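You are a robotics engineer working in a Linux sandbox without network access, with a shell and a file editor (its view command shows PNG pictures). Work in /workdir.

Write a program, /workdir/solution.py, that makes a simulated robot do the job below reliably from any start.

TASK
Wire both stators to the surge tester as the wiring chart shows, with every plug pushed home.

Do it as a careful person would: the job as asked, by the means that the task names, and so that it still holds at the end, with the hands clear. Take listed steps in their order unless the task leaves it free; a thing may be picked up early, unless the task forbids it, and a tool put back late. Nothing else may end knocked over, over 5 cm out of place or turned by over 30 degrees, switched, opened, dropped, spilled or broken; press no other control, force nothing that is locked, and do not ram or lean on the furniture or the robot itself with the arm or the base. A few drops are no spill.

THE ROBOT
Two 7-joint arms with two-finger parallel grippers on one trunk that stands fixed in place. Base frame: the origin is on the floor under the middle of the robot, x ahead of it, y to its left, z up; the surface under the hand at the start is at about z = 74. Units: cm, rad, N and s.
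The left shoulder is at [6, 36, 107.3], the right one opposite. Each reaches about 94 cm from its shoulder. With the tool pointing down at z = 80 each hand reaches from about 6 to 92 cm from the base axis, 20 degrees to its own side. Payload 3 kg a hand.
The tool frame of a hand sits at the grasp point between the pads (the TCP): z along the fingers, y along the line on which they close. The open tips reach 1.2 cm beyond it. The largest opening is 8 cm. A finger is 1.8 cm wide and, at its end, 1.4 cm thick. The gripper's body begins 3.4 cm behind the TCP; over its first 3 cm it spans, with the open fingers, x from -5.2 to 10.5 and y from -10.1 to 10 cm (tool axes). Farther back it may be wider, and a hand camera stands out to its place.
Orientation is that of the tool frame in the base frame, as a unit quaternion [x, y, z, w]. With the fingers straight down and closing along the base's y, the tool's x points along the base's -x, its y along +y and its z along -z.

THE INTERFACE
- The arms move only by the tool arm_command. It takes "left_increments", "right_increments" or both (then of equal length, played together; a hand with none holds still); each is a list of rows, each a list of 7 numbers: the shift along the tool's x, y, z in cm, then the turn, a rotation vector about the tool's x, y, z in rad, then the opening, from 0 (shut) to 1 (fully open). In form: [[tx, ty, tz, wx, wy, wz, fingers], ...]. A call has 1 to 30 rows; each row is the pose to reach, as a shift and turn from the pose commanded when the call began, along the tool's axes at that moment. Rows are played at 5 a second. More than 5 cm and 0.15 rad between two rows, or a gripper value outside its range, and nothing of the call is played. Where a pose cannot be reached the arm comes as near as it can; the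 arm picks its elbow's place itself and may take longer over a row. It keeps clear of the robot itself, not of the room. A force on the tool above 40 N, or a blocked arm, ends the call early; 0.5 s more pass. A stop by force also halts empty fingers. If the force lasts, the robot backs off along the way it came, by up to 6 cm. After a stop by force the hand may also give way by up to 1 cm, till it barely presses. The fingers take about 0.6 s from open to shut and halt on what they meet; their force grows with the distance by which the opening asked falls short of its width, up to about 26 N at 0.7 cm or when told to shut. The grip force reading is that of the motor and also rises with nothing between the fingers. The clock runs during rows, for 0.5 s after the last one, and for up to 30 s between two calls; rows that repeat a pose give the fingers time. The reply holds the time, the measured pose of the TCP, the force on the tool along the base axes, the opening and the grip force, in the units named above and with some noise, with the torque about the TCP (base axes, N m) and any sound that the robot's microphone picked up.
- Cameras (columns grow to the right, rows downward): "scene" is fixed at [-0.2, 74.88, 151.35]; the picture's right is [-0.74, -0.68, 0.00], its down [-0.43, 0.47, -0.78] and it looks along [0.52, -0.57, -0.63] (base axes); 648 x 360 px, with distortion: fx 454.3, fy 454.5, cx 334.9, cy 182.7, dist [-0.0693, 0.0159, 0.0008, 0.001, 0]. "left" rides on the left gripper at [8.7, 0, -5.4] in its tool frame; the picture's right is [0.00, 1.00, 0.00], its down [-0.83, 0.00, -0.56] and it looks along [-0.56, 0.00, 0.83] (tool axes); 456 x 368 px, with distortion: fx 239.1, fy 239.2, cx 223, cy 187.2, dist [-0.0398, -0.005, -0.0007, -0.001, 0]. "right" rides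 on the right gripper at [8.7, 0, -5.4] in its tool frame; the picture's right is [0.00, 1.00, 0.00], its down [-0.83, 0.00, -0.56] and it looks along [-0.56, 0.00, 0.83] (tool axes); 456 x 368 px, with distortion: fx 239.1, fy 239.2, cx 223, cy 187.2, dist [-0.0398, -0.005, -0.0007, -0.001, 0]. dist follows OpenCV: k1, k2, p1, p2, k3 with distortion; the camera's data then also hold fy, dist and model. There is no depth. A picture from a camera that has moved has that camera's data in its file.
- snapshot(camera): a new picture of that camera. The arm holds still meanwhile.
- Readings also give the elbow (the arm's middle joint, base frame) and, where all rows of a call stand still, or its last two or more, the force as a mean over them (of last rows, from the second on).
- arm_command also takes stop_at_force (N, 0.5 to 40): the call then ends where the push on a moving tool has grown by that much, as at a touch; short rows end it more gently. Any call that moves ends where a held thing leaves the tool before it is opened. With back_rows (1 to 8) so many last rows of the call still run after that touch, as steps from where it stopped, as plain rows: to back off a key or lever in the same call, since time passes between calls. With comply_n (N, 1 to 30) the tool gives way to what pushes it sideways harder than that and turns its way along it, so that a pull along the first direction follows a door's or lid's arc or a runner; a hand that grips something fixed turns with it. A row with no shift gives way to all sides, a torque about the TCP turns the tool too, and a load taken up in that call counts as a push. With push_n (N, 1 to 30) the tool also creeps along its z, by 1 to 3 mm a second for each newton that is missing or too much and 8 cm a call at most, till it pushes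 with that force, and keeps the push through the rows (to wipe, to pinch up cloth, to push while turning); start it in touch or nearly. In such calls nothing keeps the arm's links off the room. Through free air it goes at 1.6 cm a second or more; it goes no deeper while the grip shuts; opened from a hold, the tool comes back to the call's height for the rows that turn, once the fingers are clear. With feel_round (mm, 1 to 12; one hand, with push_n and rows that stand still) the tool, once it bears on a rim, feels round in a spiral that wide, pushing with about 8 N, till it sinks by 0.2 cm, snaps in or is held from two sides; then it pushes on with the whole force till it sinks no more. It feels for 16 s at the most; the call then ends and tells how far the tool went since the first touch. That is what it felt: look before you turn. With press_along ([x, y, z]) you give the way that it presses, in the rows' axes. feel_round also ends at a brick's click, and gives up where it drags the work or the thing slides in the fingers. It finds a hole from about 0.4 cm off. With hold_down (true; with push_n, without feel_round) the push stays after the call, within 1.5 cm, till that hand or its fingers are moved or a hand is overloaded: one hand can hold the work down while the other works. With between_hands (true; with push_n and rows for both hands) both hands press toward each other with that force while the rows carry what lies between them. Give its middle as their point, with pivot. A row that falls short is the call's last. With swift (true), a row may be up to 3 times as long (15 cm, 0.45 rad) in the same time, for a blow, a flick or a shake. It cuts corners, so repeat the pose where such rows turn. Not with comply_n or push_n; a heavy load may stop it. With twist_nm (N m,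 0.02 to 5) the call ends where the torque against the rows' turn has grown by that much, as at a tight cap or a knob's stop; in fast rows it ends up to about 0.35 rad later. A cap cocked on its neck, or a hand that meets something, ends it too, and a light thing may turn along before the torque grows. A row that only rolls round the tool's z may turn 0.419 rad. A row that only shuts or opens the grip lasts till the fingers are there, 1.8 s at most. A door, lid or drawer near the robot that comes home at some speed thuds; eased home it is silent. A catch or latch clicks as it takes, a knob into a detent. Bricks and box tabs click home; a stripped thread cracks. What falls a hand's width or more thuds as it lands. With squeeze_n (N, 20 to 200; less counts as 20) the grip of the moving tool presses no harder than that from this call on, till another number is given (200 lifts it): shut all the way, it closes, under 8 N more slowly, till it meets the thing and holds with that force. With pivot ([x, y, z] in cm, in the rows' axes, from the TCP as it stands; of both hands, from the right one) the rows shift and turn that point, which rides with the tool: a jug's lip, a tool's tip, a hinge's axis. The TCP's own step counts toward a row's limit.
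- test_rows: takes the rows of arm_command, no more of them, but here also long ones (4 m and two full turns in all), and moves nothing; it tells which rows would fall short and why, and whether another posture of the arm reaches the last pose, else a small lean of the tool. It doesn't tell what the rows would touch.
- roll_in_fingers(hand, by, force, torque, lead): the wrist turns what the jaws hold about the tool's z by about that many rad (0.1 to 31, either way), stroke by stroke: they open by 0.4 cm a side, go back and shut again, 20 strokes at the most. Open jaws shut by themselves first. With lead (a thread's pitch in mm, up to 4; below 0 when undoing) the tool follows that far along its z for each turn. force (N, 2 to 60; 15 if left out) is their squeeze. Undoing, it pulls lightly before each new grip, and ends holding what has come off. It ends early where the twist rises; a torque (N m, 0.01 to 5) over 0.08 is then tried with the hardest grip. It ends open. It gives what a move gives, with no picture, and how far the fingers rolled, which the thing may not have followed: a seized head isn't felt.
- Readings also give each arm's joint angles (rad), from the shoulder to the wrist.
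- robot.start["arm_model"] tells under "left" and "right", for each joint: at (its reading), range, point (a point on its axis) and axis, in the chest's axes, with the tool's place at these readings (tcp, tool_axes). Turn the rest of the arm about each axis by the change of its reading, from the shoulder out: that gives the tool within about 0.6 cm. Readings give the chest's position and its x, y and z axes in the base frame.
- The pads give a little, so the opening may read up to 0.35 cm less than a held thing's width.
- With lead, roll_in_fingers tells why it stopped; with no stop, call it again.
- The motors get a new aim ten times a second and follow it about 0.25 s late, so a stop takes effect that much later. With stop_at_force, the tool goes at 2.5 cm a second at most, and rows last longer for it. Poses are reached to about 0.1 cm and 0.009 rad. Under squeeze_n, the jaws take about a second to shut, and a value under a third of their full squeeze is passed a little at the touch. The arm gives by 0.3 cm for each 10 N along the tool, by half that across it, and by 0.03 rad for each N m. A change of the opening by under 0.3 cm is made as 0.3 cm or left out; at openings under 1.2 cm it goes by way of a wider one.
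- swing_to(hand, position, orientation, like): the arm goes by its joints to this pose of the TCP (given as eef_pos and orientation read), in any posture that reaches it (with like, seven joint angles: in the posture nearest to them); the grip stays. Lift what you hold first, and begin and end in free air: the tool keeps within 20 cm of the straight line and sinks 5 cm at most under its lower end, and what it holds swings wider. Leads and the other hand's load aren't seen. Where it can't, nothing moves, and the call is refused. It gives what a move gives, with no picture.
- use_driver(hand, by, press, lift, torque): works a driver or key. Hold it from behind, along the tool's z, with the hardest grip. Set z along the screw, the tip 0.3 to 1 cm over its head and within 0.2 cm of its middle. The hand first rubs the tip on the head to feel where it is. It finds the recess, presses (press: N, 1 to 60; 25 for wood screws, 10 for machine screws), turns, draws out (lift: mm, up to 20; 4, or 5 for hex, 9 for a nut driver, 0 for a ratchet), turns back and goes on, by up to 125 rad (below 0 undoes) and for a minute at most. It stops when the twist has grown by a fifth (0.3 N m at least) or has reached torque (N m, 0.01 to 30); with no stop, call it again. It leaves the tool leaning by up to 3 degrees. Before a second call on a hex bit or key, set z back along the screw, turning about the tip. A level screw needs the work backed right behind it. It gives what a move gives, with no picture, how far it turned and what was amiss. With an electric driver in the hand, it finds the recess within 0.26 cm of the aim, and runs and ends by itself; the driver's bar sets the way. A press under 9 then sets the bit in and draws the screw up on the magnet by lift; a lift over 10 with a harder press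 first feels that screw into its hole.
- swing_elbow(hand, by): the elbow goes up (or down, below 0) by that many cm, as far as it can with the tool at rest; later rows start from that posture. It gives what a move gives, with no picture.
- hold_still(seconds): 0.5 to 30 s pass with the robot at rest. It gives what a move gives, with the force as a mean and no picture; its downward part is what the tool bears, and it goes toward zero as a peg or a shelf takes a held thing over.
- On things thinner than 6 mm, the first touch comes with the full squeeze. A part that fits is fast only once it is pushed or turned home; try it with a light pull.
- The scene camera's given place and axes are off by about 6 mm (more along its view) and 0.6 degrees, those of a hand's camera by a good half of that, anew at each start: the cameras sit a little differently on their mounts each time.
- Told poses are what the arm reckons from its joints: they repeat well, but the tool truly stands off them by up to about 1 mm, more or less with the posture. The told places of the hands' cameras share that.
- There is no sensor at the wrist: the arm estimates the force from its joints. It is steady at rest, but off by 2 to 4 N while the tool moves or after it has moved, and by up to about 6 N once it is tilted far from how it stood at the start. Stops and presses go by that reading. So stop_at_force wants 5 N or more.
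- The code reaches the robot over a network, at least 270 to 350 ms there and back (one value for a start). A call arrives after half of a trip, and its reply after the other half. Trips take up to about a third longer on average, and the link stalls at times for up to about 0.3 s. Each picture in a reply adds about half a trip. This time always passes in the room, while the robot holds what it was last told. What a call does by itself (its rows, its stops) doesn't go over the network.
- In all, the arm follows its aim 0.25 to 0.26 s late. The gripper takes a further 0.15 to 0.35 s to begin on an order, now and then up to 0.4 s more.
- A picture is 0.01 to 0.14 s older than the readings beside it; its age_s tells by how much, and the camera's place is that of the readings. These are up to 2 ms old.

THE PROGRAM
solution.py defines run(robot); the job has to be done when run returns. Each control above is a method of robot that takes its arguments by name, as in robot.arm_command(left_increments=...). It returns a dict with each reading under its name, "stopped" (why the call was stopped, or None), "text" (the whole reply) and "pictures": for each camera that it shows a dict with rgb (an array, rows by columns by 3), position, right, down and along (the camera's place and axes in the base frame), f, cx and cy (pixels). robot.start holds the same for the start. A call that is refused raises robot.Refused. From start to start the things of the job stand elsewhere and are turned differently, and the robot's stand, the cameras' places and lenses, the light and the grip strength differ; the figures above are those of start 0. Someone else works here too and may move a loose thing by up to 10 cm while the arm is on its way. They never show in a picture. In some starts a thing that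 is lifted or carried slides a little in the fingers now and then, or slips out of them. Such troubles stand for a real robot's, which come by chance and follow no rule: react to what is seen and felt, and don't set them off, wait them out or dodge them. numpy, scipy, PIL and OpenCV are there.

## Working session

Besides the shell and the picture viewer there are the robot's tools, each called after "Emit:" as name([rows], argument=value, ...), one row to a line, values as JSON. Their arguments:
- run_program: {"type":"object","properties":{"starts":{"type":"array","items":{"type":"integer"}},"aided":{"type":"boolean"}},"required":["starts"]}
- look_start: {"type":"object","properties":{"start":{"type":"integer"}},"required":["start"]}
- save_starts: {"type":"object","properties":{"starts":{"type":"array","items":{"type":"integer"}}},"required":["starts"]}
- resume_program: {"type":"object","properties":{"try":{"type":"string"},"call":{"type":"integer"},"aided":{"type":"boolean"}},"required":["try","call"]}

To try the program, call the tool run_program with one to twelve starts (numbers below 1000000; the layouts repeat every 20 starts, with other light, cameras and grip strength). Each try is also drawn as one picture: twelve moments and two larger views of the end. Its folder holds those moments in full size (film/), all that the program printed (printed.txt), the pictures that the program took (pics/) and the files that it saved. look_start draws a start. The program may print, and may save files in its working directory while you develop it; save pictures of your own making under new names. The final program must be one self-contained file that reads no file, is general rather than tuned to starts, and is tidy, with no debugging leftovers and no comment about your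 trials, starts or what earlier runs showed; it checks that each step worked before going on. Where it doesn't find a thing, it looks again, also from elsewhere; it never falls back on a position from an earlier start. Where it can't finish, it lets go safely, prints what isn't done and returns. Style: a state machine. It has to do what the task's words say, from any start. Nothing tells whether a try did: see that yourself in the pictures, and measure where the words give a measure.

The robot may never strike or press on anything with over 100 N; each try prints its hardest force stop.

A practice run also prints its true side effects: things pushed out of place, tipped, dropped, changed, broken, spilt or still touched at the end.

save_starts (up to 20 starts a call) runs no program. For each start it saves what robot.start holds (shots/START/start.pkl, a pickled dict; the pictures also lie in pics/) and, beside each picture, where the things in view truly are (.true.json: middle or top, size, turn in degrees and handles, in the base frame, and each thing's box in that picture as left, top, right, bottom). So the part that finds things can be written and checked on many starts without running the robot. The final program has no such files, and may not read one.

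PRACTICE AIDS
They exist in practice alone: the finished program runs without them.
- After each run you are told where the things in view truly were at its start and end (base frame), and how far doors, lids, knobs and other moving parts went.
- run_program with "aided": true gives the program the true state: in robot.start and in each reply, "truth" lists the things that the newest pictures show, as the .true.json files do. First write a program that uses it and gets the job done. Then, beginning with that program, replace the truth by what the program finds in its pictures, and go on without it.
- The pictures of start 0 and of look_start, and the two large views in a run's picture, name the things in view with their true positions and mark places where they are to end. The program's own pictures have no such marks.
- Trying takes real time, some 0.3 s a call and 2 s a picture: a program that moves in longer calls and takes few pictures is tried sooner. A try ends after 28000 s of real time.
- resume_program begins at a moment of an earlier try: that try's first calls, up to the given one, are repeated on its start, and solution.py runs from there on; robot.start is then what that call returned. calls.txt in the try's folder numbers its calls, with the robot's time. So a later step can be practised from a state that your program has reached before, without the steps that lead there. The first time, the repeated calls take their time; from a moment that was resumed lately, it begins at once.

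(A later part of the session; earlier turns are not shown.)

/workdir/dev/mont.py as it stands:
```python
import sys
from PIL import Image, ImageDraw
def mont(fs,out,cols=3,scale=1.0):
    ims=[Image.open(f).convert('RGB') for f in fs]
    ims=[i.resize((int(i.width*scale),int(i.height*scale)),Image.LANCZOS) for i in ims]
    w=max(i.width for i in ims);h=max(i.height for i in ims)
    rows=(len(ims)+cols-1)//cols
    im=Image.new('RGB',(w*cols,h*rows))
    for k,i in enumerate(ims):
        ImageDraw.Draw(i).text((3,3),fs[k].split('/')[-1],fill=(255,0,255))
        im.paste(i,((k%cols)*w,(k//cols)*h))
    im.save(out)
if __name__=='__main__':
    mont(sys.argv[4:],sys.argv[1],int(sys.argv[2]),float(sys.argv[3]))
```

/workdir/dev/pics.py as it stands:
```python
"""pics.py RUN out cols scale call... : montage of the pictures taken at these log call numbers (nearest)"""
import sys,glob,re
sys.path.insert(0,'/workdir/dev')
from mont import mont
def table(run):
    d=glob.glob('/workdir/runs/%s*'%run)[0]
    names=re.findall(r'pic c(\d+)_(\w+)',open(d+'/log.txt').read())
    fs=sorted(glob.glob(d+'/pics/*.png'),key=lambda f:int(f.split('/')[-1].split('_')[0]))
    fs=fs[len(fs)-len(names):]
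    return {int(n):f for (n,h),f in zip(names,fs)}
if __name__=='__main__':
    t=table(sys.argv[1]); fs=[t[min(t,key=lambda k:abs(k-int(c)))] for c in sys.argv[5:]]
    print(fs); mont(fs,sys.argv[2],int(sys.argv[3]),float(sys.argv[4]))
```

View /workdir/dev/m.png

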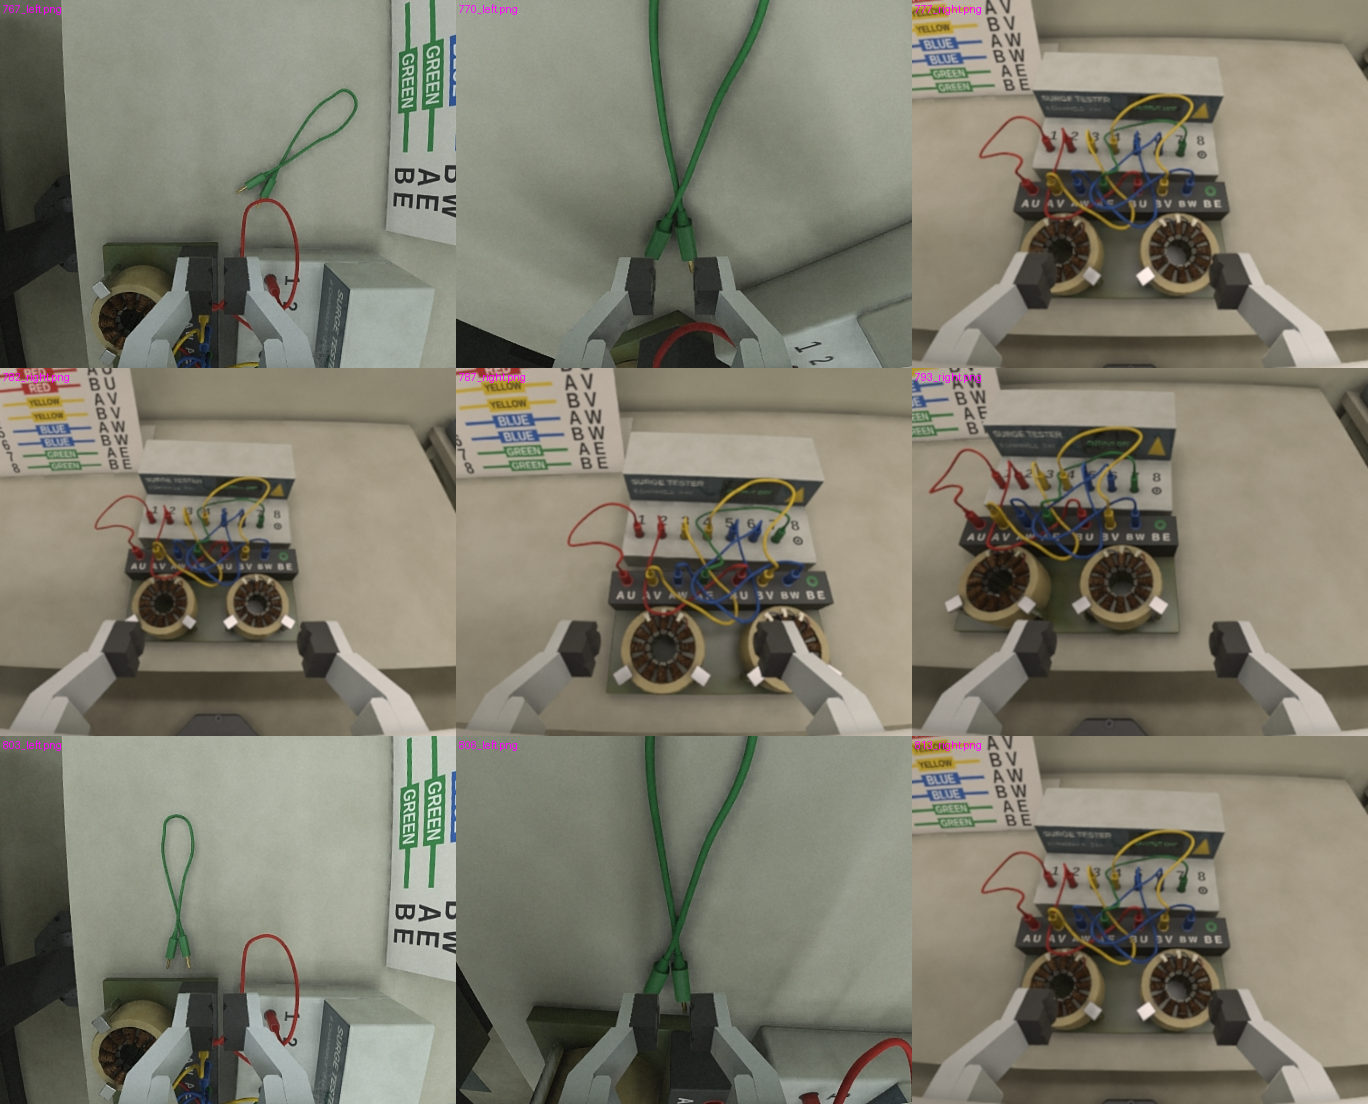

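View /workdir/runs/020_start25/film.png

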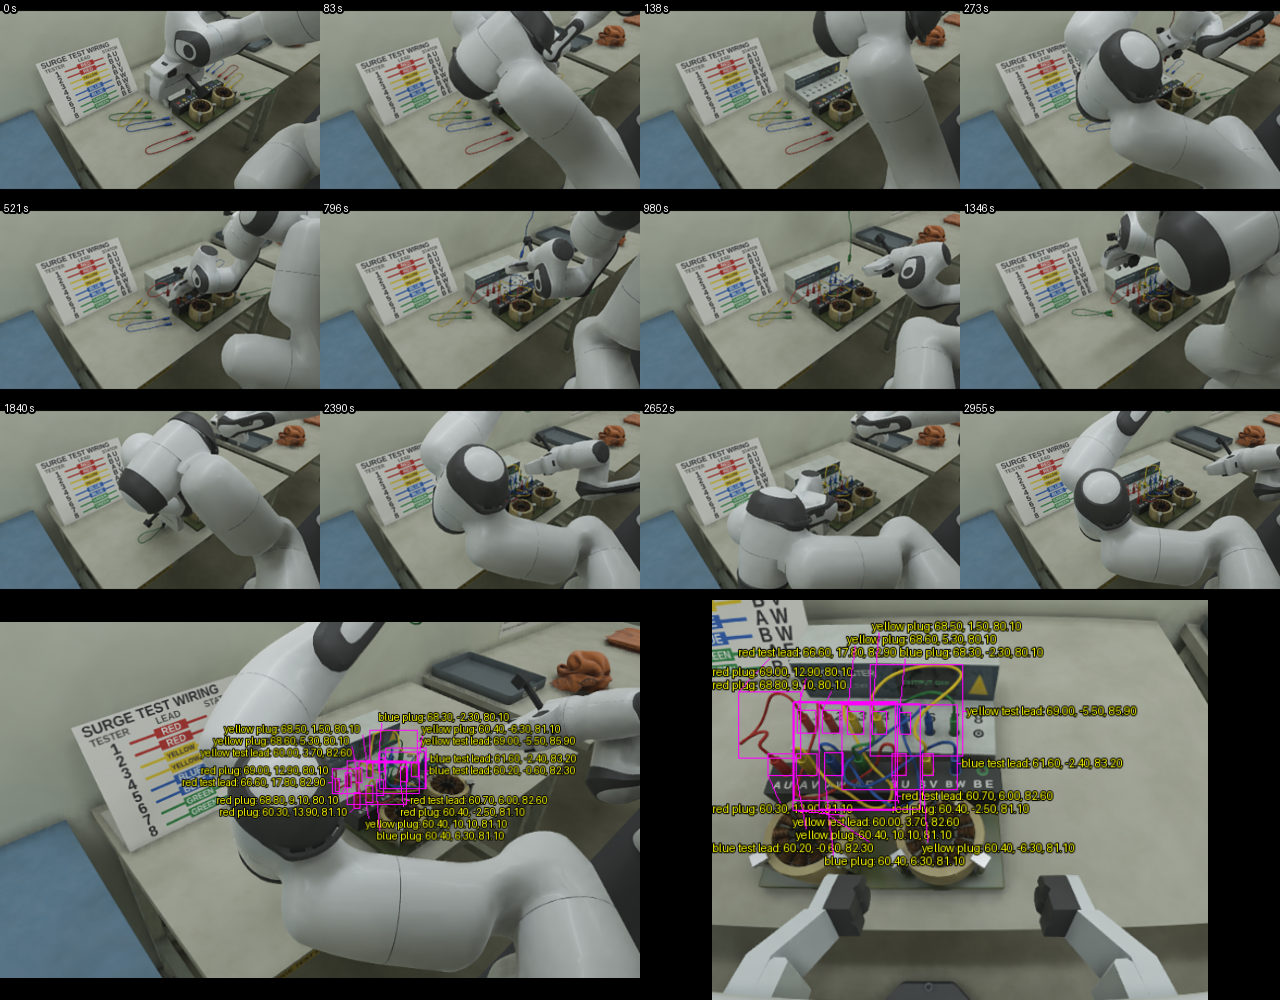

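```bash
cd /workdir; awk '$1>=270 && $1<=412' runs/020_start30/log.txt | cut -c1-190 | grep -v " pic "
```

```text
270 532 STATE choose_lead None
273 536    free right green 30 [ 31.55 -28.64  74.69] 0.81
273 536    free right green 17 [ 34.89 -28.88  74.69] 0.89
273 536    free right yellow 20 [ 41.57 -22.87  74.58] 0.94
273 536    free right yellow 31 [ 45.45 -23.86  74.58] 0.97
273 536 STATE pick_up (1, 4, 'red') left back 6.5 cost 1.9 [39.58 34.59 75.2 ] z [ 0.  0. -1.]
278 549    grip left 0 -> 0.26 42.2 [39.67 34.64 75.19] F [-1.3 -1.6  0.1]
278 549 STATE hang_up (1, 4, 'red')
280 559 STATE take_hanging (1, 4, 'red')
282 562    hanging [57.79 -0.77 99.41] ax[ 0.03 -0.06 -1.  ] s0.98 ('centre', array([57.8 , -0.79, 99.01]), ([57.8, -0.8, 99.0], 4))
284 564    hanging [57.69 -0.29 99.28] ax[ 0.   -0.04 -1.  ] s0.99 ('centre', array([57.7 , -0.3 , 98.88]), ([57.6, -0.3, 99.0], 3))
286 566    hanging [57.62 -0.17 99.28] ax[ 0.   -0.04 -1.  ] s0.99 ('centre', array([57.62, -0.18, 98.88]), ([57.5, -0.2, 99.0], 3))
288 569    hanging [57.76  0.12 99.06] ax[-0.07 -0.15 -0.99] s0.72 ('centre', array([57.73,  0.06, 98.66]), ([57.5, -0.2, 99.0], 2))
288 569    located [57.41 -0.19 99.47] ax[ 0.03 -0.03 -1.  ] s0.93 ('centre', array([57.42, -0.2 , 99.07]), 'tilt 2', ([57.5, -0.2, 99.0], 2))
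290 573    hanging [57.38 -0.1  99.28] ax[ 0.07 -0.08 -0.99] s0.89 ('centre', array([57.41, -0.13, 98.88]), ([57.5, -0.1, 99.0], 2))
291 576    grip right 0 -> 1.13 42.2 [ 56.57  -1.04 100.35] F [-0.6  0.4 -2.1]
292 576    held right [-0.17  0.02  0.99] ax[-0.41  0.01  0.91] s0.91 w 1.13  ('centre', array([56.87, -1.21, 99.  ]), 'tilt 4', ([56.9, -1.2, 99.1], 2))
292 576 STATE take_stock (1, 4, 'red')
293 578 STATE hand_over (1, 4, 'red')
296 589    grip left 7 -> 6.99 0.0 [ 53.     3.91 110.74] F [ 1.2 -1.8 -3.4]
296 589 STATE take_hanging (1, 4, 'red')
298 591    hanging [ 58.54   3.01 103.28] ax[ 0.59  0.32 -0.75] s0.94 ('centre', array([ 58.77,   3.14, 102.99]), ([60.8, 3.0, 101.5], 41))
300 593    hanging [ 59.24   2.77 101.58] ax[ 0.29  0.58 -0.76] s0.96 ('centre', array([ 59.36,   3.  , 101.27]), ([59.4, 3.0, 101.4], 40))
302 595    hanging [ 59.16   2.78 101.65] ax[ 0.3   0.56 -0.77] s0.93 ('centre', array([ 59.28,   3.  , 101.34]), ([59.4, 3.0, 101.4], 40))
304 598    hanging [ 59.13   2.9  101.7 ] ax[ 0.32  0.53 -0.78] s0.97 ('centre', array([ 59.25,   3.11, 101.39]), ([59.4, 3.0, 101.4], 40))
304 598    located [ 59.23   2.79 101.58] ax[ 0.29  0.58 -0.76] s0.94 ('centre', array([ 59.34,   3.02, 101.28]), 'tilt 40', ([59.4, 3.0, 101.4], 40))
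306 602    hanging [ 59.32   2.76 101.64] ax[ 0.31  0.58 -0.76] s0.89 ('centre', array([ 59.44,   2.99, 101.34]), ([59.4, 3.0, 101.4], 40))
307 604    grip left 0 -> 1.25 41.7 [ 58.43   3.24 101.86] F [ 0.1 -1.  -3.2]
308 604    held left [0.81 0.05 1.  ] ax[-0.42 -0.    0.91] s0.73 w 1.25  ('centre', array([ 59.89,   3.31, 101.48]), 'tilt 25', ([59.9, 3.3, 101.1], 31))
309 606    grip left 7 -> 7.02 0.0 [ 58.43   3.24 101.86] F [ 0.2 -1.  -3.2]
310 609    FAILURE the hanging plug could not be gripped
310 609 STATE take_hanging (1, 4, 'red') 1 0
312 611    hanging [ 57.32   3.09 103.  ] ax[ 0.5   0.28 -0.82] s0.93 ('centre', array([ 57.52,   3.21, 102.67]), ([59.1, 2.9, 101.2], 38))
314 613    hanging [ 57.33   3.09 103.  ] ax[ 0.5   0.28 -0.82] s0.94 ('centre', array([ 57.53,   3.2 , 102.67]), ([59.1, 2.9, 101.2], 38))
316 616    hanging [ 58.25   3.27 102.22] ax[ 0.43  0.27 -0.86] s0.86 ('centre', array([ 58.42,   3.38, 101.87]), ([59.1, 2.9, 101.2], 38))
316 616    located [ 58.88   2.7  101.45] ax[ 0.3   0.54 -0.79] s0.96 ('centre', array([ 59.  ,   2.92, 101.14]), 'tilt 38', ([59.1, 2.9, 101.2], 38))
318 619    hanging [ 58.98   2.64 101.44] ax[ 0.3   0.54 -0.78] s0.94 ('centre', array([ 59.1 ,   2.86, 101.12]), ([59.1, 2.9, 101.2], 38))
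319 622    grip left 0 -> 1.28 41.8 [ 58.16   3.11 101.64] F [ 1.1 -1.9 -2.6]
320 622    held left [0.6  0.06 0.99] ax[-0.35 -0.02  0.93] s0.81 w 1.28  ('centre', array([ 59.49,   3.21, 101.12]), 'tilt 29', ([59.5, 3.2, 101.1], 31))
321 624    grip left 7 -> 6.99 0.1 [ 58.16   3.11 101.64] F [ 1.1 -1.9 -2.6]
322 626    FAILURE the hanging plug could not be gripped
322 626 STATE take_hanging (1, 4, 'red') 2 0
324 628    hanging [ 57.25   3.31 103.02] ax[ 0.52  0.28 -0.81] s0.95 ('centre', array([ 57.46,   3.42, 102.7 ]), ([59.2, 3.1, 101.2], 39))
326 630    hanging [ 57.31   3.3  102.98] ax[ 0.51  0.29 -0.81] s0.94 ('centre', array([ 57.51,   3.41, 102.66]), ([59.2, 3.1, 101.2], 39))
328 633    hanging [ 58.87   3.01 101.57] ax[ 0.32  0.52 -0.79] s0.96 ('centre', array([ 59.  ,   3.22, 101.25]), ([59.2, 3.1, 101.2], 39))
328 633    located [ 59.01   2.9  101.38] ax[ 0.29  0.56 -0.78] s0.95 ('centre', array([ 59.13,   3.12, 101.07]), 'tilt 39', ([59.2, 3.1, 101.2], 39))
330 637    hanging [ 59.03   2.86 101.45] ax[ 0.31  0.56 -0.77] s0.89 ('centre', array([ 59.16,   3.08, 101.15]), ([59.2, 3.1, 101.2], 39))
331 640    grip left 0 -> 1.25 41.9 [ 58.3    3.34 101.61] F [ 1.2 -2.6 -3.3]
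332 640    held left [0.79 0.06 0.9 ] ax[-0.36 -0.04  0.93] s0.83 w 1.25  ('centre', array([ 59.68,   3.38, 101.27]), 'tilt 28', ([59.7, 3.4, 101.1], 30))
333 642    grip left 7 -> 6.99 0.1 [ 58.3    3.34 101.61] F [ 1.2 -2.5 -3.4]
334 644    FAILURE the hanging plug could not be gripped
334 644 STATE take_hanging (1, 4, 'red') 3 0
336 646    hanging [ 57.35   3.24 102.93] ax[ 0.52  0.27 -0.81] s0.94 ('centre', array([ 57.56,   3.34, 102.61]), ([59.2, 3.0, 101.1], 38))
338 648    hanging [ 57.35   3.23 102.94] ax[ 0.52  0.27 -0.81] s0.93 ('centre', array([ 57.55,   3.34, 102.62]), ([59.2, 3.0, 101.1], 38))
340 651    hanging [ 58.33   3.42 102.2 ] ax[ 0.44  0.25 -0.86] s0.87 ('centre', array([ 58.5 ,   3.52, 101.85]), ([59.2, 3.0, 101.1], 38))
340 651    located [ 59.01   2.82 101.37] ax[ 0.3   0.54 -0.79] s0.97 ('centre', array([ 59.13,   3.03, 101.05]), 'tilt 38', ([59.2, 3.0, 101.1], 38))
341 655 STATE take_hanging (1, 4, 'red') 3 1
343 657    hanging [ 63.    -0.45 100.35] ax[ 0.54  0.1  -0.84] s0.85 ('centre', array([ 63.21,  -0.41, 100.02]), ([62.1, -0.1, 101.0], 36))
345 659    hanging [ 62.84  -0.4  100.48] ax[ 0.55  0.09 -0.83] s0.86 ('centre', array([ 63.06,  -0.36, 100.14]), ([62.1, -0.1, 101.0], 36))
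347 662    hanging None None
350 666    hanging [ 61.94  -0.08 101.21] ax[ 0.58  0.05 -0.81] s0.92 ('centre', array([ 62.17,  -0.06, 100.88]), ([62.1, -0.1, 101.0], 36))
352 670    hanging [ 61.97  -0.09 101.17] ax[ 0.58  0.05 -0.81] s0.93 ('centre', array([ 62.21,  -0.07, 100.84]), ([62.1, -0.1, 101.0], 36))
354 672    hanging None None
357 678    hanging [ 61.96  -0.05 101.16] ax[ 0.59  0.04 -0.81] s0.96 ('centre', array([ 62.19,  -0.03, 100.83]), ([62.1, -0.1, 101.0], 36))
359 682    hanging [ 61.93  -0.05 101.18] ax[ 0.59  0.04 -0.81] s0.94 ('centre', array([ 62.17,  -0.03, 100.85]), ([62.1, -0.1, 101.0], 36))
361 685    hanging None None
365 693    hanging None None
367 696    hanging None None
370 703    hanging [ 62.16   0.08 101.08] ax[ 0.62  0.12 -0.78] s0.78 ('centre', array([ 62.41,   0.13, 100.77]), ([62.1, -0.1, 101.0], 36))
372 705    hanging [ 62.02   0.06 101.22] ax[ 0.62  0.12 -0.78] s0.76 ('centre', array([ 62.27,   0.11, 100.91]), ([62.1, -0.1, 101.0], 36))
374 708    hanging None None
377 712    hanging [ 61.94  -0.08 101.17] ax[ 0.58  0.04 -0.81] s0.94 ('centre', array([ 62.18,  -0.06, 100.85]), ([62.1, -0.1, 101.0], 36))
379 716    hanging [ 61.96  -0.08 101.16] ax[ 0.58  0.04 -0.81] s0.95 ('centre', array([ 62.2 ,  -0.06, 100.83]), ([62.1, -0.1, 101.0], 36))
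381 718    hanging None None
384 724    hanging [ 61.99  -0.08 101.11] ax[ 0.59  0.05 -0.81] s0.92 ('centre', array([ 62.23,  -0.06, 100.79]), ([62.1, -0.1, 101.0], 36))
386 728    hanging [63.23 -0.36 99.92] ax[ 0.5   0.15 -0.85] s0.80 ('centre', array([63.43, -0.3 , 99.58]), ([62.1, -0.1, 101.0], 36))
388 731    hanging None None
392 739    hanging None None
394 743    hanging None None
395 747    FAILURE the hanging plug could not be taken
395 747 STATE lay_down (1, 4, 'red')
398 760    feel right [-0. -0. -5.] True at [ 50.89 -25.85  77.94] F [-0.6 -0.8  0.6] tip [  5.98 -30.96  -5.97] ([50.9, -25.6, 76.6], 26)
399 762    grip right 4 -> 4.0 0.1 [ 50.89 -25.85  77.94] F [-0.5 -0.8 -0.3]
399 762 STATE choose_lead (1, 4, 'red')
401 766    STOPPED stopped in row 6 (right hand): the held thing left the tool; the commanded pose is now the None
401 766    FAILURE stopped in row 6 (right hand): the held thing left the tool; the commanded pose is now the measured 
401 766 STATE take_stock None
402 768 STATE choose_lead None
405 769    free right green 30 [ 31.53 -28.66  74.7 ] 0.83
405 769    free right green 18 [ 34.87 -28.92  74.69] 0.90
405 769    free right blue 32 [ 65.57 -26.41  74.7 ] 0.85
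405 769    free right blue 15 [ 61.7  -25.48  74.68] 0.90
405 769    free right red 38 [ 57.13 -34.99  74.69] 0.92
405 769    free right yellow 20 [ 41.52 -22.9   74.56] 0.93
405 769    free right yellow 31 [ 45.43 -23.87  74.59] 0.96
405 769 STATE pick_up (1, 4, 'red') right back 0.3 cost 1.2 [ 55.43 -19.48  75.69] z [-0.07  0.5  -0.87]
408 780    FAILURE a lead could not be picked up
408 780 STATE choose_lead (1, 4, 'red')
412 789    free right green 30 [ 31.52 -28.62  74.7 ] 0.83
412 789    free right green 18 [ 34.85 -28.87  74.68] 0.90
412 789    free right red 39 [ 56.54 -35.16  74.67] 0.87
412 789    free right yellow 20 [ 41.52 -22.88  74.59] 0.94
412 789    free right yellow 31 [ 45.41 -23.85  74.59] 0.98
412 789 STATE pick_up (5, 6, 'blue') right back 0.3 cost 0.0 [ 61.6  -25.74  75.4 ] z [ 0.  0. -1.]
```

```bash
cd /workdir; awk '$1>=583' runs/020_start30/log.txt | grep -E "located|grip |held|STATE|FAIL|SHORT" | sed -e "s/('centre'.*'tilt/ tilt/" | cut -c1-130 | head -150
```

```text
583 1124 STATE pick_up (1, 4, 'red') right back -0.5 cost 1.5 [ 56.79 -35.67  75.4 ] z [ 0.  0. -1.]
588 1138    grip right 0 -> 1.07 42.5 [ 56.7  -35.66  75.6 ] F [-0.9 -2.4  5.1]
588 1138 STATE hang_up (1, 4, 'red')
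590 1150 STATE take_hanging (1, 4, 'red')
596 1157    located [ 59.92  -0.46 102.  ] ax[-0.8  -0.14 -0.58] s0.90  tilt 54', ([59.6, -0.5, 101.8], 54))
597 1161 STATE take_hanging (1, 4, 'red') 0 1
603 1168    located [ 59.94  -2.5  102.33] ax[-0.52  0.61 -0.59] s0.82  tilt 54', ([60.1, -2.6, 101.9], 54))
604 1173 STATE take_hanging (1, 4, 'red') 0 2
605 1174    SHORT left [ 5.21  3.92 -4.15] 27 deg goal [ 46.94   0.5  105.33] [-1.122, -0.361, 1.616, 2.594, -0.48, -0.4, -2.372] 
609 1178    SHORT left [1.43 1.23 0.05] 0 deg goal [ 50.47   2.99 101.12] [-1.107, -0.367, 1.609, 2.597, -0.475, -0.398, -2.368] t
610 1178    located [ 58.47  -4.   102.09] ax[ 0.25  0.79 -0.56] s0.89  tilt 56', ([58.7, -3.9, 101.8], 54))
611 1180    SHORT left [-5.79  7.76 -1.08] 28 deg goal [ 57.7   -3.54 102.26] [-1.107, -0.367, 1.609, 2.597, -0.475, -0.398, -2.36
613 1182    grip left 0 -> 0.0 32.1 [ 51.91   4.22 101.18] F [ 2. -2. -3.]
614 1183    grip left 7 -> 6.99 0.0 [ 51.91   4.22 101.18] F [ 2.  -2.1 -3. ]
615 1184    SHORT left [ 5.46  3.86 -2.08] 28 deg goal [ 46.45   0.36 103.26] [-1.107, -0.367, 1.609, 2.597, -0.475, -0.398, -2.36
615 1184    FAILURE the hanging plug could not be gripped
615 1184 STATE take_hanging (1, 4, 'red') 1 2
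616 1186    SHORT left [ 6.44  5.22 -3.91] 27 deg goal [ 45.47  -1.   105.09] [-1.107, -0.367, 1.609, 2.597, -0.475, -0.398, -2.36
620 1189    SHORT left [1.45 1.23 0.1 ] 0 deg goal [ 50.46   2.99 101.08] [-1.107, -0.367, 1.609, 2.597, -0.475, -0.398, -2.368] t
621 1189    located [ 53.26   3.57 110.85] ax[ 0.31  0.68 -0.66] s0.00  tilt 48', None)
622 1191    SHORT left [ 6.44  5.23 -3.9 ] 27 deg goal [ 45.46  -1.01 105.08] [-1.107, -0.367, 1.609, 2.597, -0.475, -0.398, -2.36
627 1198    SHORT left [1.43 1.26 0.13] 0 deg goal [ 50.48   2.96 101.05] [-1.107, -0.367, 1.609, 2.597, -0.475, -0.398, -2.368] t
628 1198    located [ 53.26   3.57 110.85] ax[ 0.32  0.66 -0.68] s0.00  tilt 47', None)
629 1200    SHORT left [ 6.43  5.26 -3.87] 27 deg goal [ 45.48  -1.04 105.05] [-1.107, -0.367, 1.609, 2.597, -0.475, -0.398, -2.36
634 1209    SHORT left [1.45 1.23 0.09] 0 deg goal [ 50.46   2.99 101.09] [-1.107, -0.367, 1.609, 2.597, -0.475, -0.398, -2.368] t
635 1209    located [ 53.26   3.57 110.85] ax[ 0.31  0.68 -0.66] s0.00  tilt 49', None)
636 1210    SHORT left [ 6.45  5.23 -3.91] 27 deg goal [ 45.46  -1.01 105.09] [-1.107, -0.367, 1.609, 2.597, -0.475, -0.398, -2.36
638 1216    SHORT left [ 10.43   5.22 -11.91] 27 deg goal [ 41.47  -1.   113.09] [-1.107, -0.367, 1.609, 2.597, -0.475, -0.398, -2
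642 1219    SHORT left [1.45 1.24 0.11] 0 deg goal [ 50.46   2.98 101.07] [-1.107, -0.367, 1.609, 2.597, -0.475, -0.398, -2.368] t
643 1219    located [ 53.26   3.57 110.85] ax[ 0.32  0.68 -0.66] s0.00  tilt 48', None)
644 1221    SHORT left [ 6.45  5.24 -3.89] 27 deg goal [ 45.46  -1.02 105.07] [-1.107, -0.367, 1.609, 2.597, -0.475, -0.398, -2.36
649 1228    SHORT left [1.45 1.23 0.1 ] 0 deg goal [ 50.46   2.99 101.08] [-1.107, -0.367, 1.609, 2.597, -0.475, -0.398, -2.368] t
650 1228    located [ 53.22   3.62 110.92] ax[ 0.32  0.68 -0.66] s0.00  tilt 48', None)
651 1230    SHORT left [ 6.45  5.23 -3.9 ] 27 deg goal [ 45.46  -1.01 105.08] [-1.107, -0.367, 1.609, 2.597, -0.475, -0.398, -2.36
656 1238    SHORT left [1.43 1.25 0.13] 0 deg goal [ 50.48   2.97 101.05] [-1.107, -0.367, 1.609, 2.597, -0.475, -0.398, -2.368] t
657 1238    located [ 53.27   3.55 110.83] ax[ 0.32  0.66 -0.68] s0.00  tilt 47', None)
658 1240    SHORT left [ 6.43  5.25 -3.87] 27 deg goal [ 45.48  -1.03 105.05] [-1.107, -0.367, 1.609, 2.597, -0.475, -0.398, -2.36
660 1245    SHORT left [ 2.44 13.22 -3.91] 27 deg goal [ 49.47  -9.   105.09] [-1.107, -0.367, 1.609, 2.597, -0.475, -0.398, -2.36
664 1249    SHORT left [1.45 1.23 0.1 ] 0 deg goal [ 50.46   2.99 101.08] [-1.107, -0.367, 1.609, 2.597, -0.475, -0.398, -2.368] t
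665 1249    located [ 53.26   3.57 110.85] ax[ 0.32  0.68 -0.66] s0.00  tilt 48', None)
666 1251    SHORT left [ 6.45  5.23 -3.9 ] 27 deg goal [ 45.46  -1.01 105.08] [-1.107, -0.367, 1.609, 2.597, -0.475, -0.398, -2.36
671 1258    SHORT left [1.45 1.23 0.1 ] 0 deg goal [ 50.46   2.99 101.08] [-1.107, -0.367, 1.609, 2.597, -0.475, -0.398, -2.368] t
672 1258    located [ 53.24   3.59 110.88] ax[ 0.32  0.68 -0.67] s0.00  tilt 48', None)
673 1259    SHORT left [ 6.44  5.23 -3.9 ] 27 deg goal [ 45.46  -1.01 105.08] [-1.107, -0.367, 1.609, 2.597, -0.475, -0.398, -2.36
679 1269    located [ 58.54  -4.14 101.94] ax[ 0.31  0.7  -0.64] s0.86  tilt 50', ([58.7, -3.9, 101.8], 54))
680 1270    SHORT left [-7.49  7.03 -0.69] 23 deg goal [ 57.86  -3.61 102.16] [-0.984, -0.384, 1.527, 2.623, -0.459, -0.382, -2.34
682 1273    grip left 0 -> 0.0 31.8 [ 50.34   3.46 101.46] F [ 1.  -0.9 -0.7]
683 1274    grip left 7 -> 7.02 0.0 [ 50.34   3.46 101.46] F [ 1.  -1.  -0.7]
684 1275    SHORT left [ 3.4   2.06 -1.7 ] 23 deg goal [ 46.94   1.4  103.16] [-0.983, -0.384, 1.524, 2.625, -0.459, -0.382, -2.34
684 1275    FAILURE the hanging plug could not be gripped
684 1275 STATE take_hanging (1, 4, 'red') 2 2
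685 1276    SHORT left [ 4.8   4.6  -3.48] 27 deg goal [ 45.54  -1.14 104.94] [-0.983, -0.384, 1.524, 2.625, -0.459, -0.382, -2.34
690 1281    located [ 48.49   5.93 115.31] ax[ 0.42  0.49 -0.77] s0.00  tilt 40', None)
691 1282    SHORT left [ 4.71  3.8  -3.73] 26 deg goal [ 44.98  -0.44 105.72] [-0.908, -0.405, 1.464, 2.641, -0.445, -0.375, -2.33
696 1289    SHORT left [-0.53  0.37  0.81] 1 deg goal [ 50.24   3.02 101.17] [-0.908, -0.405, 1.464, 2.641, -0.447, -0.375, -2.33]
697 1289    located [ 51.41   2.4  111.08] ax[ 0.45  0.41 -0.79] s0.00  tilt 38', None)
698 1291    SHORT left [ 4.47  4.37 -3.19] 26 deg goal [ 45.24  -0.98 105.17] [-0.908, -0.405, 1.464, 2.641, -0.447, -0.375, -2.33
704 1300    located [ 58.33  -4.09 102.09] ax[ 0.28  0.73 -0.62] s0.95  tilt 52', ([58.6, -4.0, 101.8], 54))
705 1302    SHORT left [-7.6   6.94 -0.66] 27 deg goal [ 57.58  -3.62 102.27] [-0.944, -0.386, 1.494, 2.628, -0.464, -0.368, -2.34
707 1304    grip left 0 -> 0.0 29.8 [ 49.98   3.32 101.61] F [ 2.1  0.5 -3.4]
708 1306    grip left 7 -> 7.05 0.0 [ 49.98   3.32 101.61] F [ 2.2  0.5 -3.4]
709 1307    SHORT left [ 3.59  2.9  -1.66] 27 deg goal [ 46.39   0.42 103.27] [-0.944, -0.386, 1.494, 2.628, -0.464, -0.368, -2.34
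709 1307    FAILURE the hanging plug could not be gripped
709 1307 STATE take_hanging (1, 4, 'red') 3 2
710 1308    SHORT left [ 4.65  4.41 -3.48] 27 deg goal [ 45.33  -1.09 105.09] [-0.944, -0.386, 1.494, 2.628, -0.464, -0.368, -2.34
715 1312    located [ 58.29  -4.08 102.12] ax[ 0.26  0.76 -0.59] s0.90  tilt 54', ([58.6, -4.0, 101.8], 54))
716 1314    SHORT left [-7.5   7.08 -0.56] 29 deg goal [ 57.51  -3.64 102.29] [-0.935, -0.393, 1.485, 2.632, -0.452, -0.368, -2.33
718 1316    grip left 0 -> 0.0 31.8 [ 50.     3.43 101.73] F [ 2.3 -0.9 -2.4]
719 1318    grip left 7 -> 7.02 0.2 [ 50.     3.43 101.73] F [ 2.3 -0.9 -2.4]
720 1319    SHORT left [ 3.8   3.46 -1.56] 29 deg goal [ 46.2   -0.03 103.29] [-0.935, -0.393, 1.485, 2.632, -0.452, -0.37, -2.33]
720 1319    FAILURE the hanging plug could not be gripped
720 1319 STATE take_hanging (1, 4, 'red') 4 2
721 1320    SHORT left [ 4.71  4.51 -3.39] 26 deg goal [ 45.29  -1.08 105.12] [-0.935, -0.393, 1.485, 2.632, -0.452, -0.37, -2.33]
725 1324    SHORT left [-0.37  0.55  0.68] 1 deg goal [ 50.37   2.88 101.05] [-0.935, -0.393, 1.485, 2.632, -0.452, -0.37, -2.33] 
726 1324    located [ 51.37   2.83 111.4 ] ax[ 0.36  0.59 -0.72] s0.00  tilt 44', None)
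727 1326    SHORT left [ 4.63  4.55 -3.32] 26 deg goal [ 45.37  -1.12 105.05] [-0.935, -0.393, 1.485, 2.632, -0.452, -0.37, -2.33]
732 1333    SHORT left [-0.29  0.44  0.57] 1 deg goal [ 50.29   2.99 101.16] [-0.935, -0.393, 1.485, 2.632, -0.452, -0.37, -2.33] 
733 1333    located [ 51.37   2.83 111.4 ] ax[ 0.45  0.39 -0.8 ] s0.00  tilt 37', None)
734 1334    SHORT left [ 4.71  4.44 -3.43] 26 deg goal [ 45.29  -1.01 105.16] [-0.935, -0.393, 1.485, 2.632, -0.452, -0.37, -2.33]
739 1343    SHORT left [-0.31  0.45  0.58] 1 deg goal [ 50.31   2.98 101.15] [-0.935, -0.393, 1.485, 2.632, -0.452, -0.37, -2.33] 
740 1343    located [65.27 -9.35 92.44] ax[-0.38  0.64 -0.67] s0.14  tilt 48', None)
741 1345    SHORT left [ 4.69  4.45 -3.42] 26 deg goal [ 45.31  -1.02 105.15] [-0.935, -0.393, 1.485, 2.632, -0.452, -0.37, -2.33]
743 1350    SHORT left [ 6.89  3.68 -9.14] 21 deg goal [ 41.29  -1.08 113.12] [-0.712, -0.503, 1.321, 2.658, -0.429, -0.291, -2.21
748 1354    located [ 58.33  -4.12 102.09] ax[ 0.28  0.73 -0.62] s0.93  tilt 51', ([58.6, -4.0, 101.8], 54))
749 1356    SHORT left [-7.7   7.1  -0.13] 26 deg goal [ 57.57  -3.66 102.27] [-0.895, -0.412, 1.442, 2.628, -0.492, -0.346, -2.27
751 1359    grip left 0 -> 0.0 33.1 [ 49.87   3.45 102.13] F [ 1.7 -1.1 -2.6]
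752 1360    grip left 7 -> 7.05 0.1 [ 49.87   3.45 102.13] F [ 1.8 -1.1 -2.6]
753 1361    SHORT left [ 3.53  3.12 -1.14] 26 deg goal [ 46.34   0.33 103.27] [-0.895, -0.412, 1.442, 2.628, -0.492, -0.347, -2.27
753 1361    FAILURE the hanging plug could not be gripped
753 1361 STATE take_hanging (1, 4, 'red') 5 2
754 1362    SHORT left [ 4.54  4.57 -2.96] 25 deg goal [ 45.33  -1.12 105.09] [-0.895, -0.412, 1.442, 2.628, -0.492, -0.347, -2.27
758 1366    SHORT left [-0.52  0.55  0.95] 2 deg goal [ 50.38   2.89 101.06] [-0.902, -0.414, 1.449, 2.63, -0.49, -0.349, -2.274] 
759 1366    located [ 58.31  -4.09 102.13] ax[ 0.26  0.75 -0.6 ] s0.94  tilt 53', ([58.6, -4.0, 101.8], 54))
760 1368    SHORT left [-7.67  7.1  -0.3 ] 26 deg goal [ 57.54  -3.64 102.31] [-0.902, -0.414, 1.449, 2.63, -0.49, -0.349, -2.274]
762 1370    grip left 0 -> 0.0 27.9 [ 49.87   3.46 102.01] F [ 1.6 -0.7 -2.9]
763 1372    grip left 7 -> 6.99 0.0 [ 49.87   3.45 102.01] F [ 1.7 -0.8 -2.9]
764 1373    SHORT left [ 3.6   3.26 -1.3 ] 26 deg goal [ 46.27   0.19 103.31] [-0.902, -0.414, 1.449, 2.63, -0.49, -0.349, -2.274]
764 1373    FAILURE the hanging plug could not be gripped
764 1373 STATE take_hanging (1, 4, 'red') 6 2
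765 1374    SHORT left [ 4.56  4.55 -3.12] 25 deg goal [ 45.31  -1.09 105.13] [-0.902, -0.414, 1.449, 2.63, -0.49, -0.349, -2.274]
769 1378    SHORT left [-0.45  0.56  0.92] 2 deg goal [ 50.32   2.9  101.09] [-0.902, -0.414, 1.449, 2.63, -0.49, -0.349, -2.274] 
770 1378    located [ 51.26   2.81 111.69] ax[ 0.32  0.68 -0.67] s0.00  tilt 48', None)
771 1380    SHORT left [ 4.55  4.55 -3.08] 25 deg goal [ 45.32  -1.1  105.09] [-0.902, -0.414, 1.449, 2.63, -0.49, -0.349, -2.274]
776 1387    SHORT left [-0.46  0.55  0.93] 2 deg goal [ 50.33   2.9  101.08] [-0.902, -0.414, 1.449, 2.63, -0.49, -0.349, -2.274] 
777 1387    located [ 51.24   2.82 111.71] ax[ 0.33  0.66 -0.68] s0.00  tilt 47', None)
778 1388    SHORT left [ 4.54  4.56 -3.07] 25 deg goal [ 45.33  -1.1  105.08] [-0.902, -0.414, 1.449, 2.63, -0.49, -0.349, -2.274]
783 1397    SHORT left [-0.45  0.55  0.91] 2 deg goal [ 50.32   2.9  101.1 ] [-0.902, -0.414, 1.449, 2.63, -0.49, -0.349, -2.274] 
784 1397    located [ 51.23   2.84 111.72] ax[ 0.31  0.68 -0.66] s0.00  tilt 48', None)
785 1399    SHORT left [ 4.55  4.56 -3.09] 25 deg goal [ 45.32  -1.1  105.1 ] [-0.902, -0.414, 1.449, 2.63, -0.49, -0.349, -2.274]
787 1404    SHORT left [  8.18   4.3  -10.56] 24 deg goal [ 41.31  -1.09 113.13] [-0.846, -0.44, 1.41, 2.635, -0.475, -0.333, -2.2
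792 1408    located [ 57.58  -3.57 103.15] ax[ 0.3   0.71 -0.64] s0.79  tilt 50', ([58.6, -4.0, 101.8], 54))
792 1408    FAILURE the hanging plug could not be taken
792 1408 STATE lay_down (1, 4, 'red')
796 1426    grip right 4 -> 3.97 0.1 [ 50.76 -25.82  75.95] F [ 0.1  0.1 -1.7]
796 1426 STATE choose_lead (1, 4, 'red')
800 1431 STATE pick_up (1, 4, 'red') right back 0.3 cost 0.0 [ 54.1 -49.7  75.4] z [ 0.  0. -1.]
805 1444    grip right 0 -> 1.13 42.3 [ 54.03 -49.59  75.44] F [ 0.5 -0.8 -1.1]
805 1444 STATE hang_up (1, 4, 'red')
807 1456 STATE take_hanging (1, 4, 'red')
815 1466    located [ 55.62  -1.12 100.79] ax[ 0.22 -0.38 -0.9 ] s0.87  tilt 26', ([55.7, -1.3, 100.6], 26))
818 1472    grip left 0 -> 1.13 42.6 [ 56.03   0.93 101.36] F [ 2.1  0.2 -1.8]
819 1472    held left [0.32 0.03 1.09] ax[-0.38 -0.01  0.92] s0.86 w 1.13   tilt 26', ([57.0, 0.4, 100.6], 26))
819 1472 STATE take_stock (1, 4, 'red')
820 1474 STATE hand_over (1, 4, 'red')
823 1486    grip right 7 -> 7.05 0.1 [ 53.02  -3.99 104.59] F [-0.4  3.1 -5.5]
823 1486 STATE take_hanging (1, 4, 'red')
831 1495    located [ 60.15  -0.96 104.3 ] ax[-0.56 -0.29 -0.78] s0.91  tilt 39', ([60.0, -1.1, 104.0], 39))
832 1498 STATE take_hanging (1, 4, 'red') 0 1
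838 1505    located [ 61.18   2.4  104.23] ax[-0.05 -0.63 -0.77] s0.95  tilt 39', ([61.3, 2.2, 103.7], 39))
839 1508    SHORT left [-0.17  0.05 -0.05] 44 deg goal [ 58.04   2.02 131.32] [0.548, 0.745, 0.75, 0.403, -1.052, 2.286, -1.248] t
839 1508 STATE take_hanging (1, 4, 'red') 0 2
845 1515    located [ 60.27   2.23 105.12] ax[ 0.25 -0.41 -0.88] s0.76  tilt 29', ([61.2, 2.8, 103.7], 40))
849 1523    grip right 0 -> 1.07 41.4 [ 60.38   3.07 105.71] F [ 0.6  2.6 -1.8]
850 1523    held right [-0.51  0.03  2.21] ax[-0.22  0.05  0.97] s0.66 w 1.07   tilt 40', ([61.7, 2.0, 103.5], 39))
851 1526    grip right 7 -> 7.02 0.1 [ 60.38   3.07 105.71] F [ 0.5  2.6 -2.1]
855 1531    grip right 0 -> 1.16 42.3 [ 60.37   2.94 104.39] F [ 2.3  2.4 -2.6]
856 1531    held right None w 1.16  None
857 1534    grip right 7 -> 7.05 0.2 [ 60.37   2.95 104.39] F [ 2.2  2.4 -2.7]
858 1536    SHORT right [ 2.83 -2.11 -0.45] 0 deg goal [ 48.83   5.86 105.47] [-0.949, -1.079, 1.665, 2.047, -0.105, 0.808, -1.557
858 1536    FAILURE the hanging plug could not be gripped
858 1536 STATE take_hanging (1, 4, 'red') 1 2
864 1544    located [ 60.74   3.32 104.07] ax[ 0.13 -0.61 -0.78] s0.95  tilt 39', ([60.9, 3.1, 103.6], 39))
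868 1551    grip right 0 -> 1.1 42.1 [ 61.06   2.99 104.54] F [-1.4 -0.6 -3.5]
869 1551    held right [ 0.44 -0.05  1.06] ax[-0.76 -0.02  0.64] s0.66 w 1.1   tilt 26', ([61.8, 3.4, 103.0], 15))
870 1554    grip right 7 -> 7.05 0.1 [ 61.06   2.99 104.54] F [-1.6 -0.8 -3.2]
874 1559    grip right 0 -> 1.1 42.5 [ 61.95   3.31 104.74] F [-0.7 -1.  -3.8]
875 1559    held right None w 1.1  None
876 1562    grip right 7 -> 7.02 0.0 [ 61.95   3.31 104.74] F [-0.6 -0.9 -3.7]
877 1564    FAILURE the hanging plug could not be gripped
877 1564 STATE take_hanging (1, 4, 'red') 2 2
```

```bash
cd /workdir; python3 dev/pics.py 020_start30 dev/m.png 3 1 271 275 298 304 306 308 343 347 404
```

```text
['/workdir/runs/020_start30/pics/315_left.png', '/workdir/runs/020_start30/pics/318_left.png', '/workdir/runs/020_start30/pics/343_left.png', '/workdir/runs/020_start30/pics/349_left.png', '/workdir/runs/020_start30/pics/351_left.png', '/workdir/runs/020_start30/pics/353_left.png', '/workdir/runs/020_start30/pics/390_left.png', '/workdir/runs/020_start30/pics/394_left.png', '/workdir/runs/020_start30/pics/454_left.png']
```

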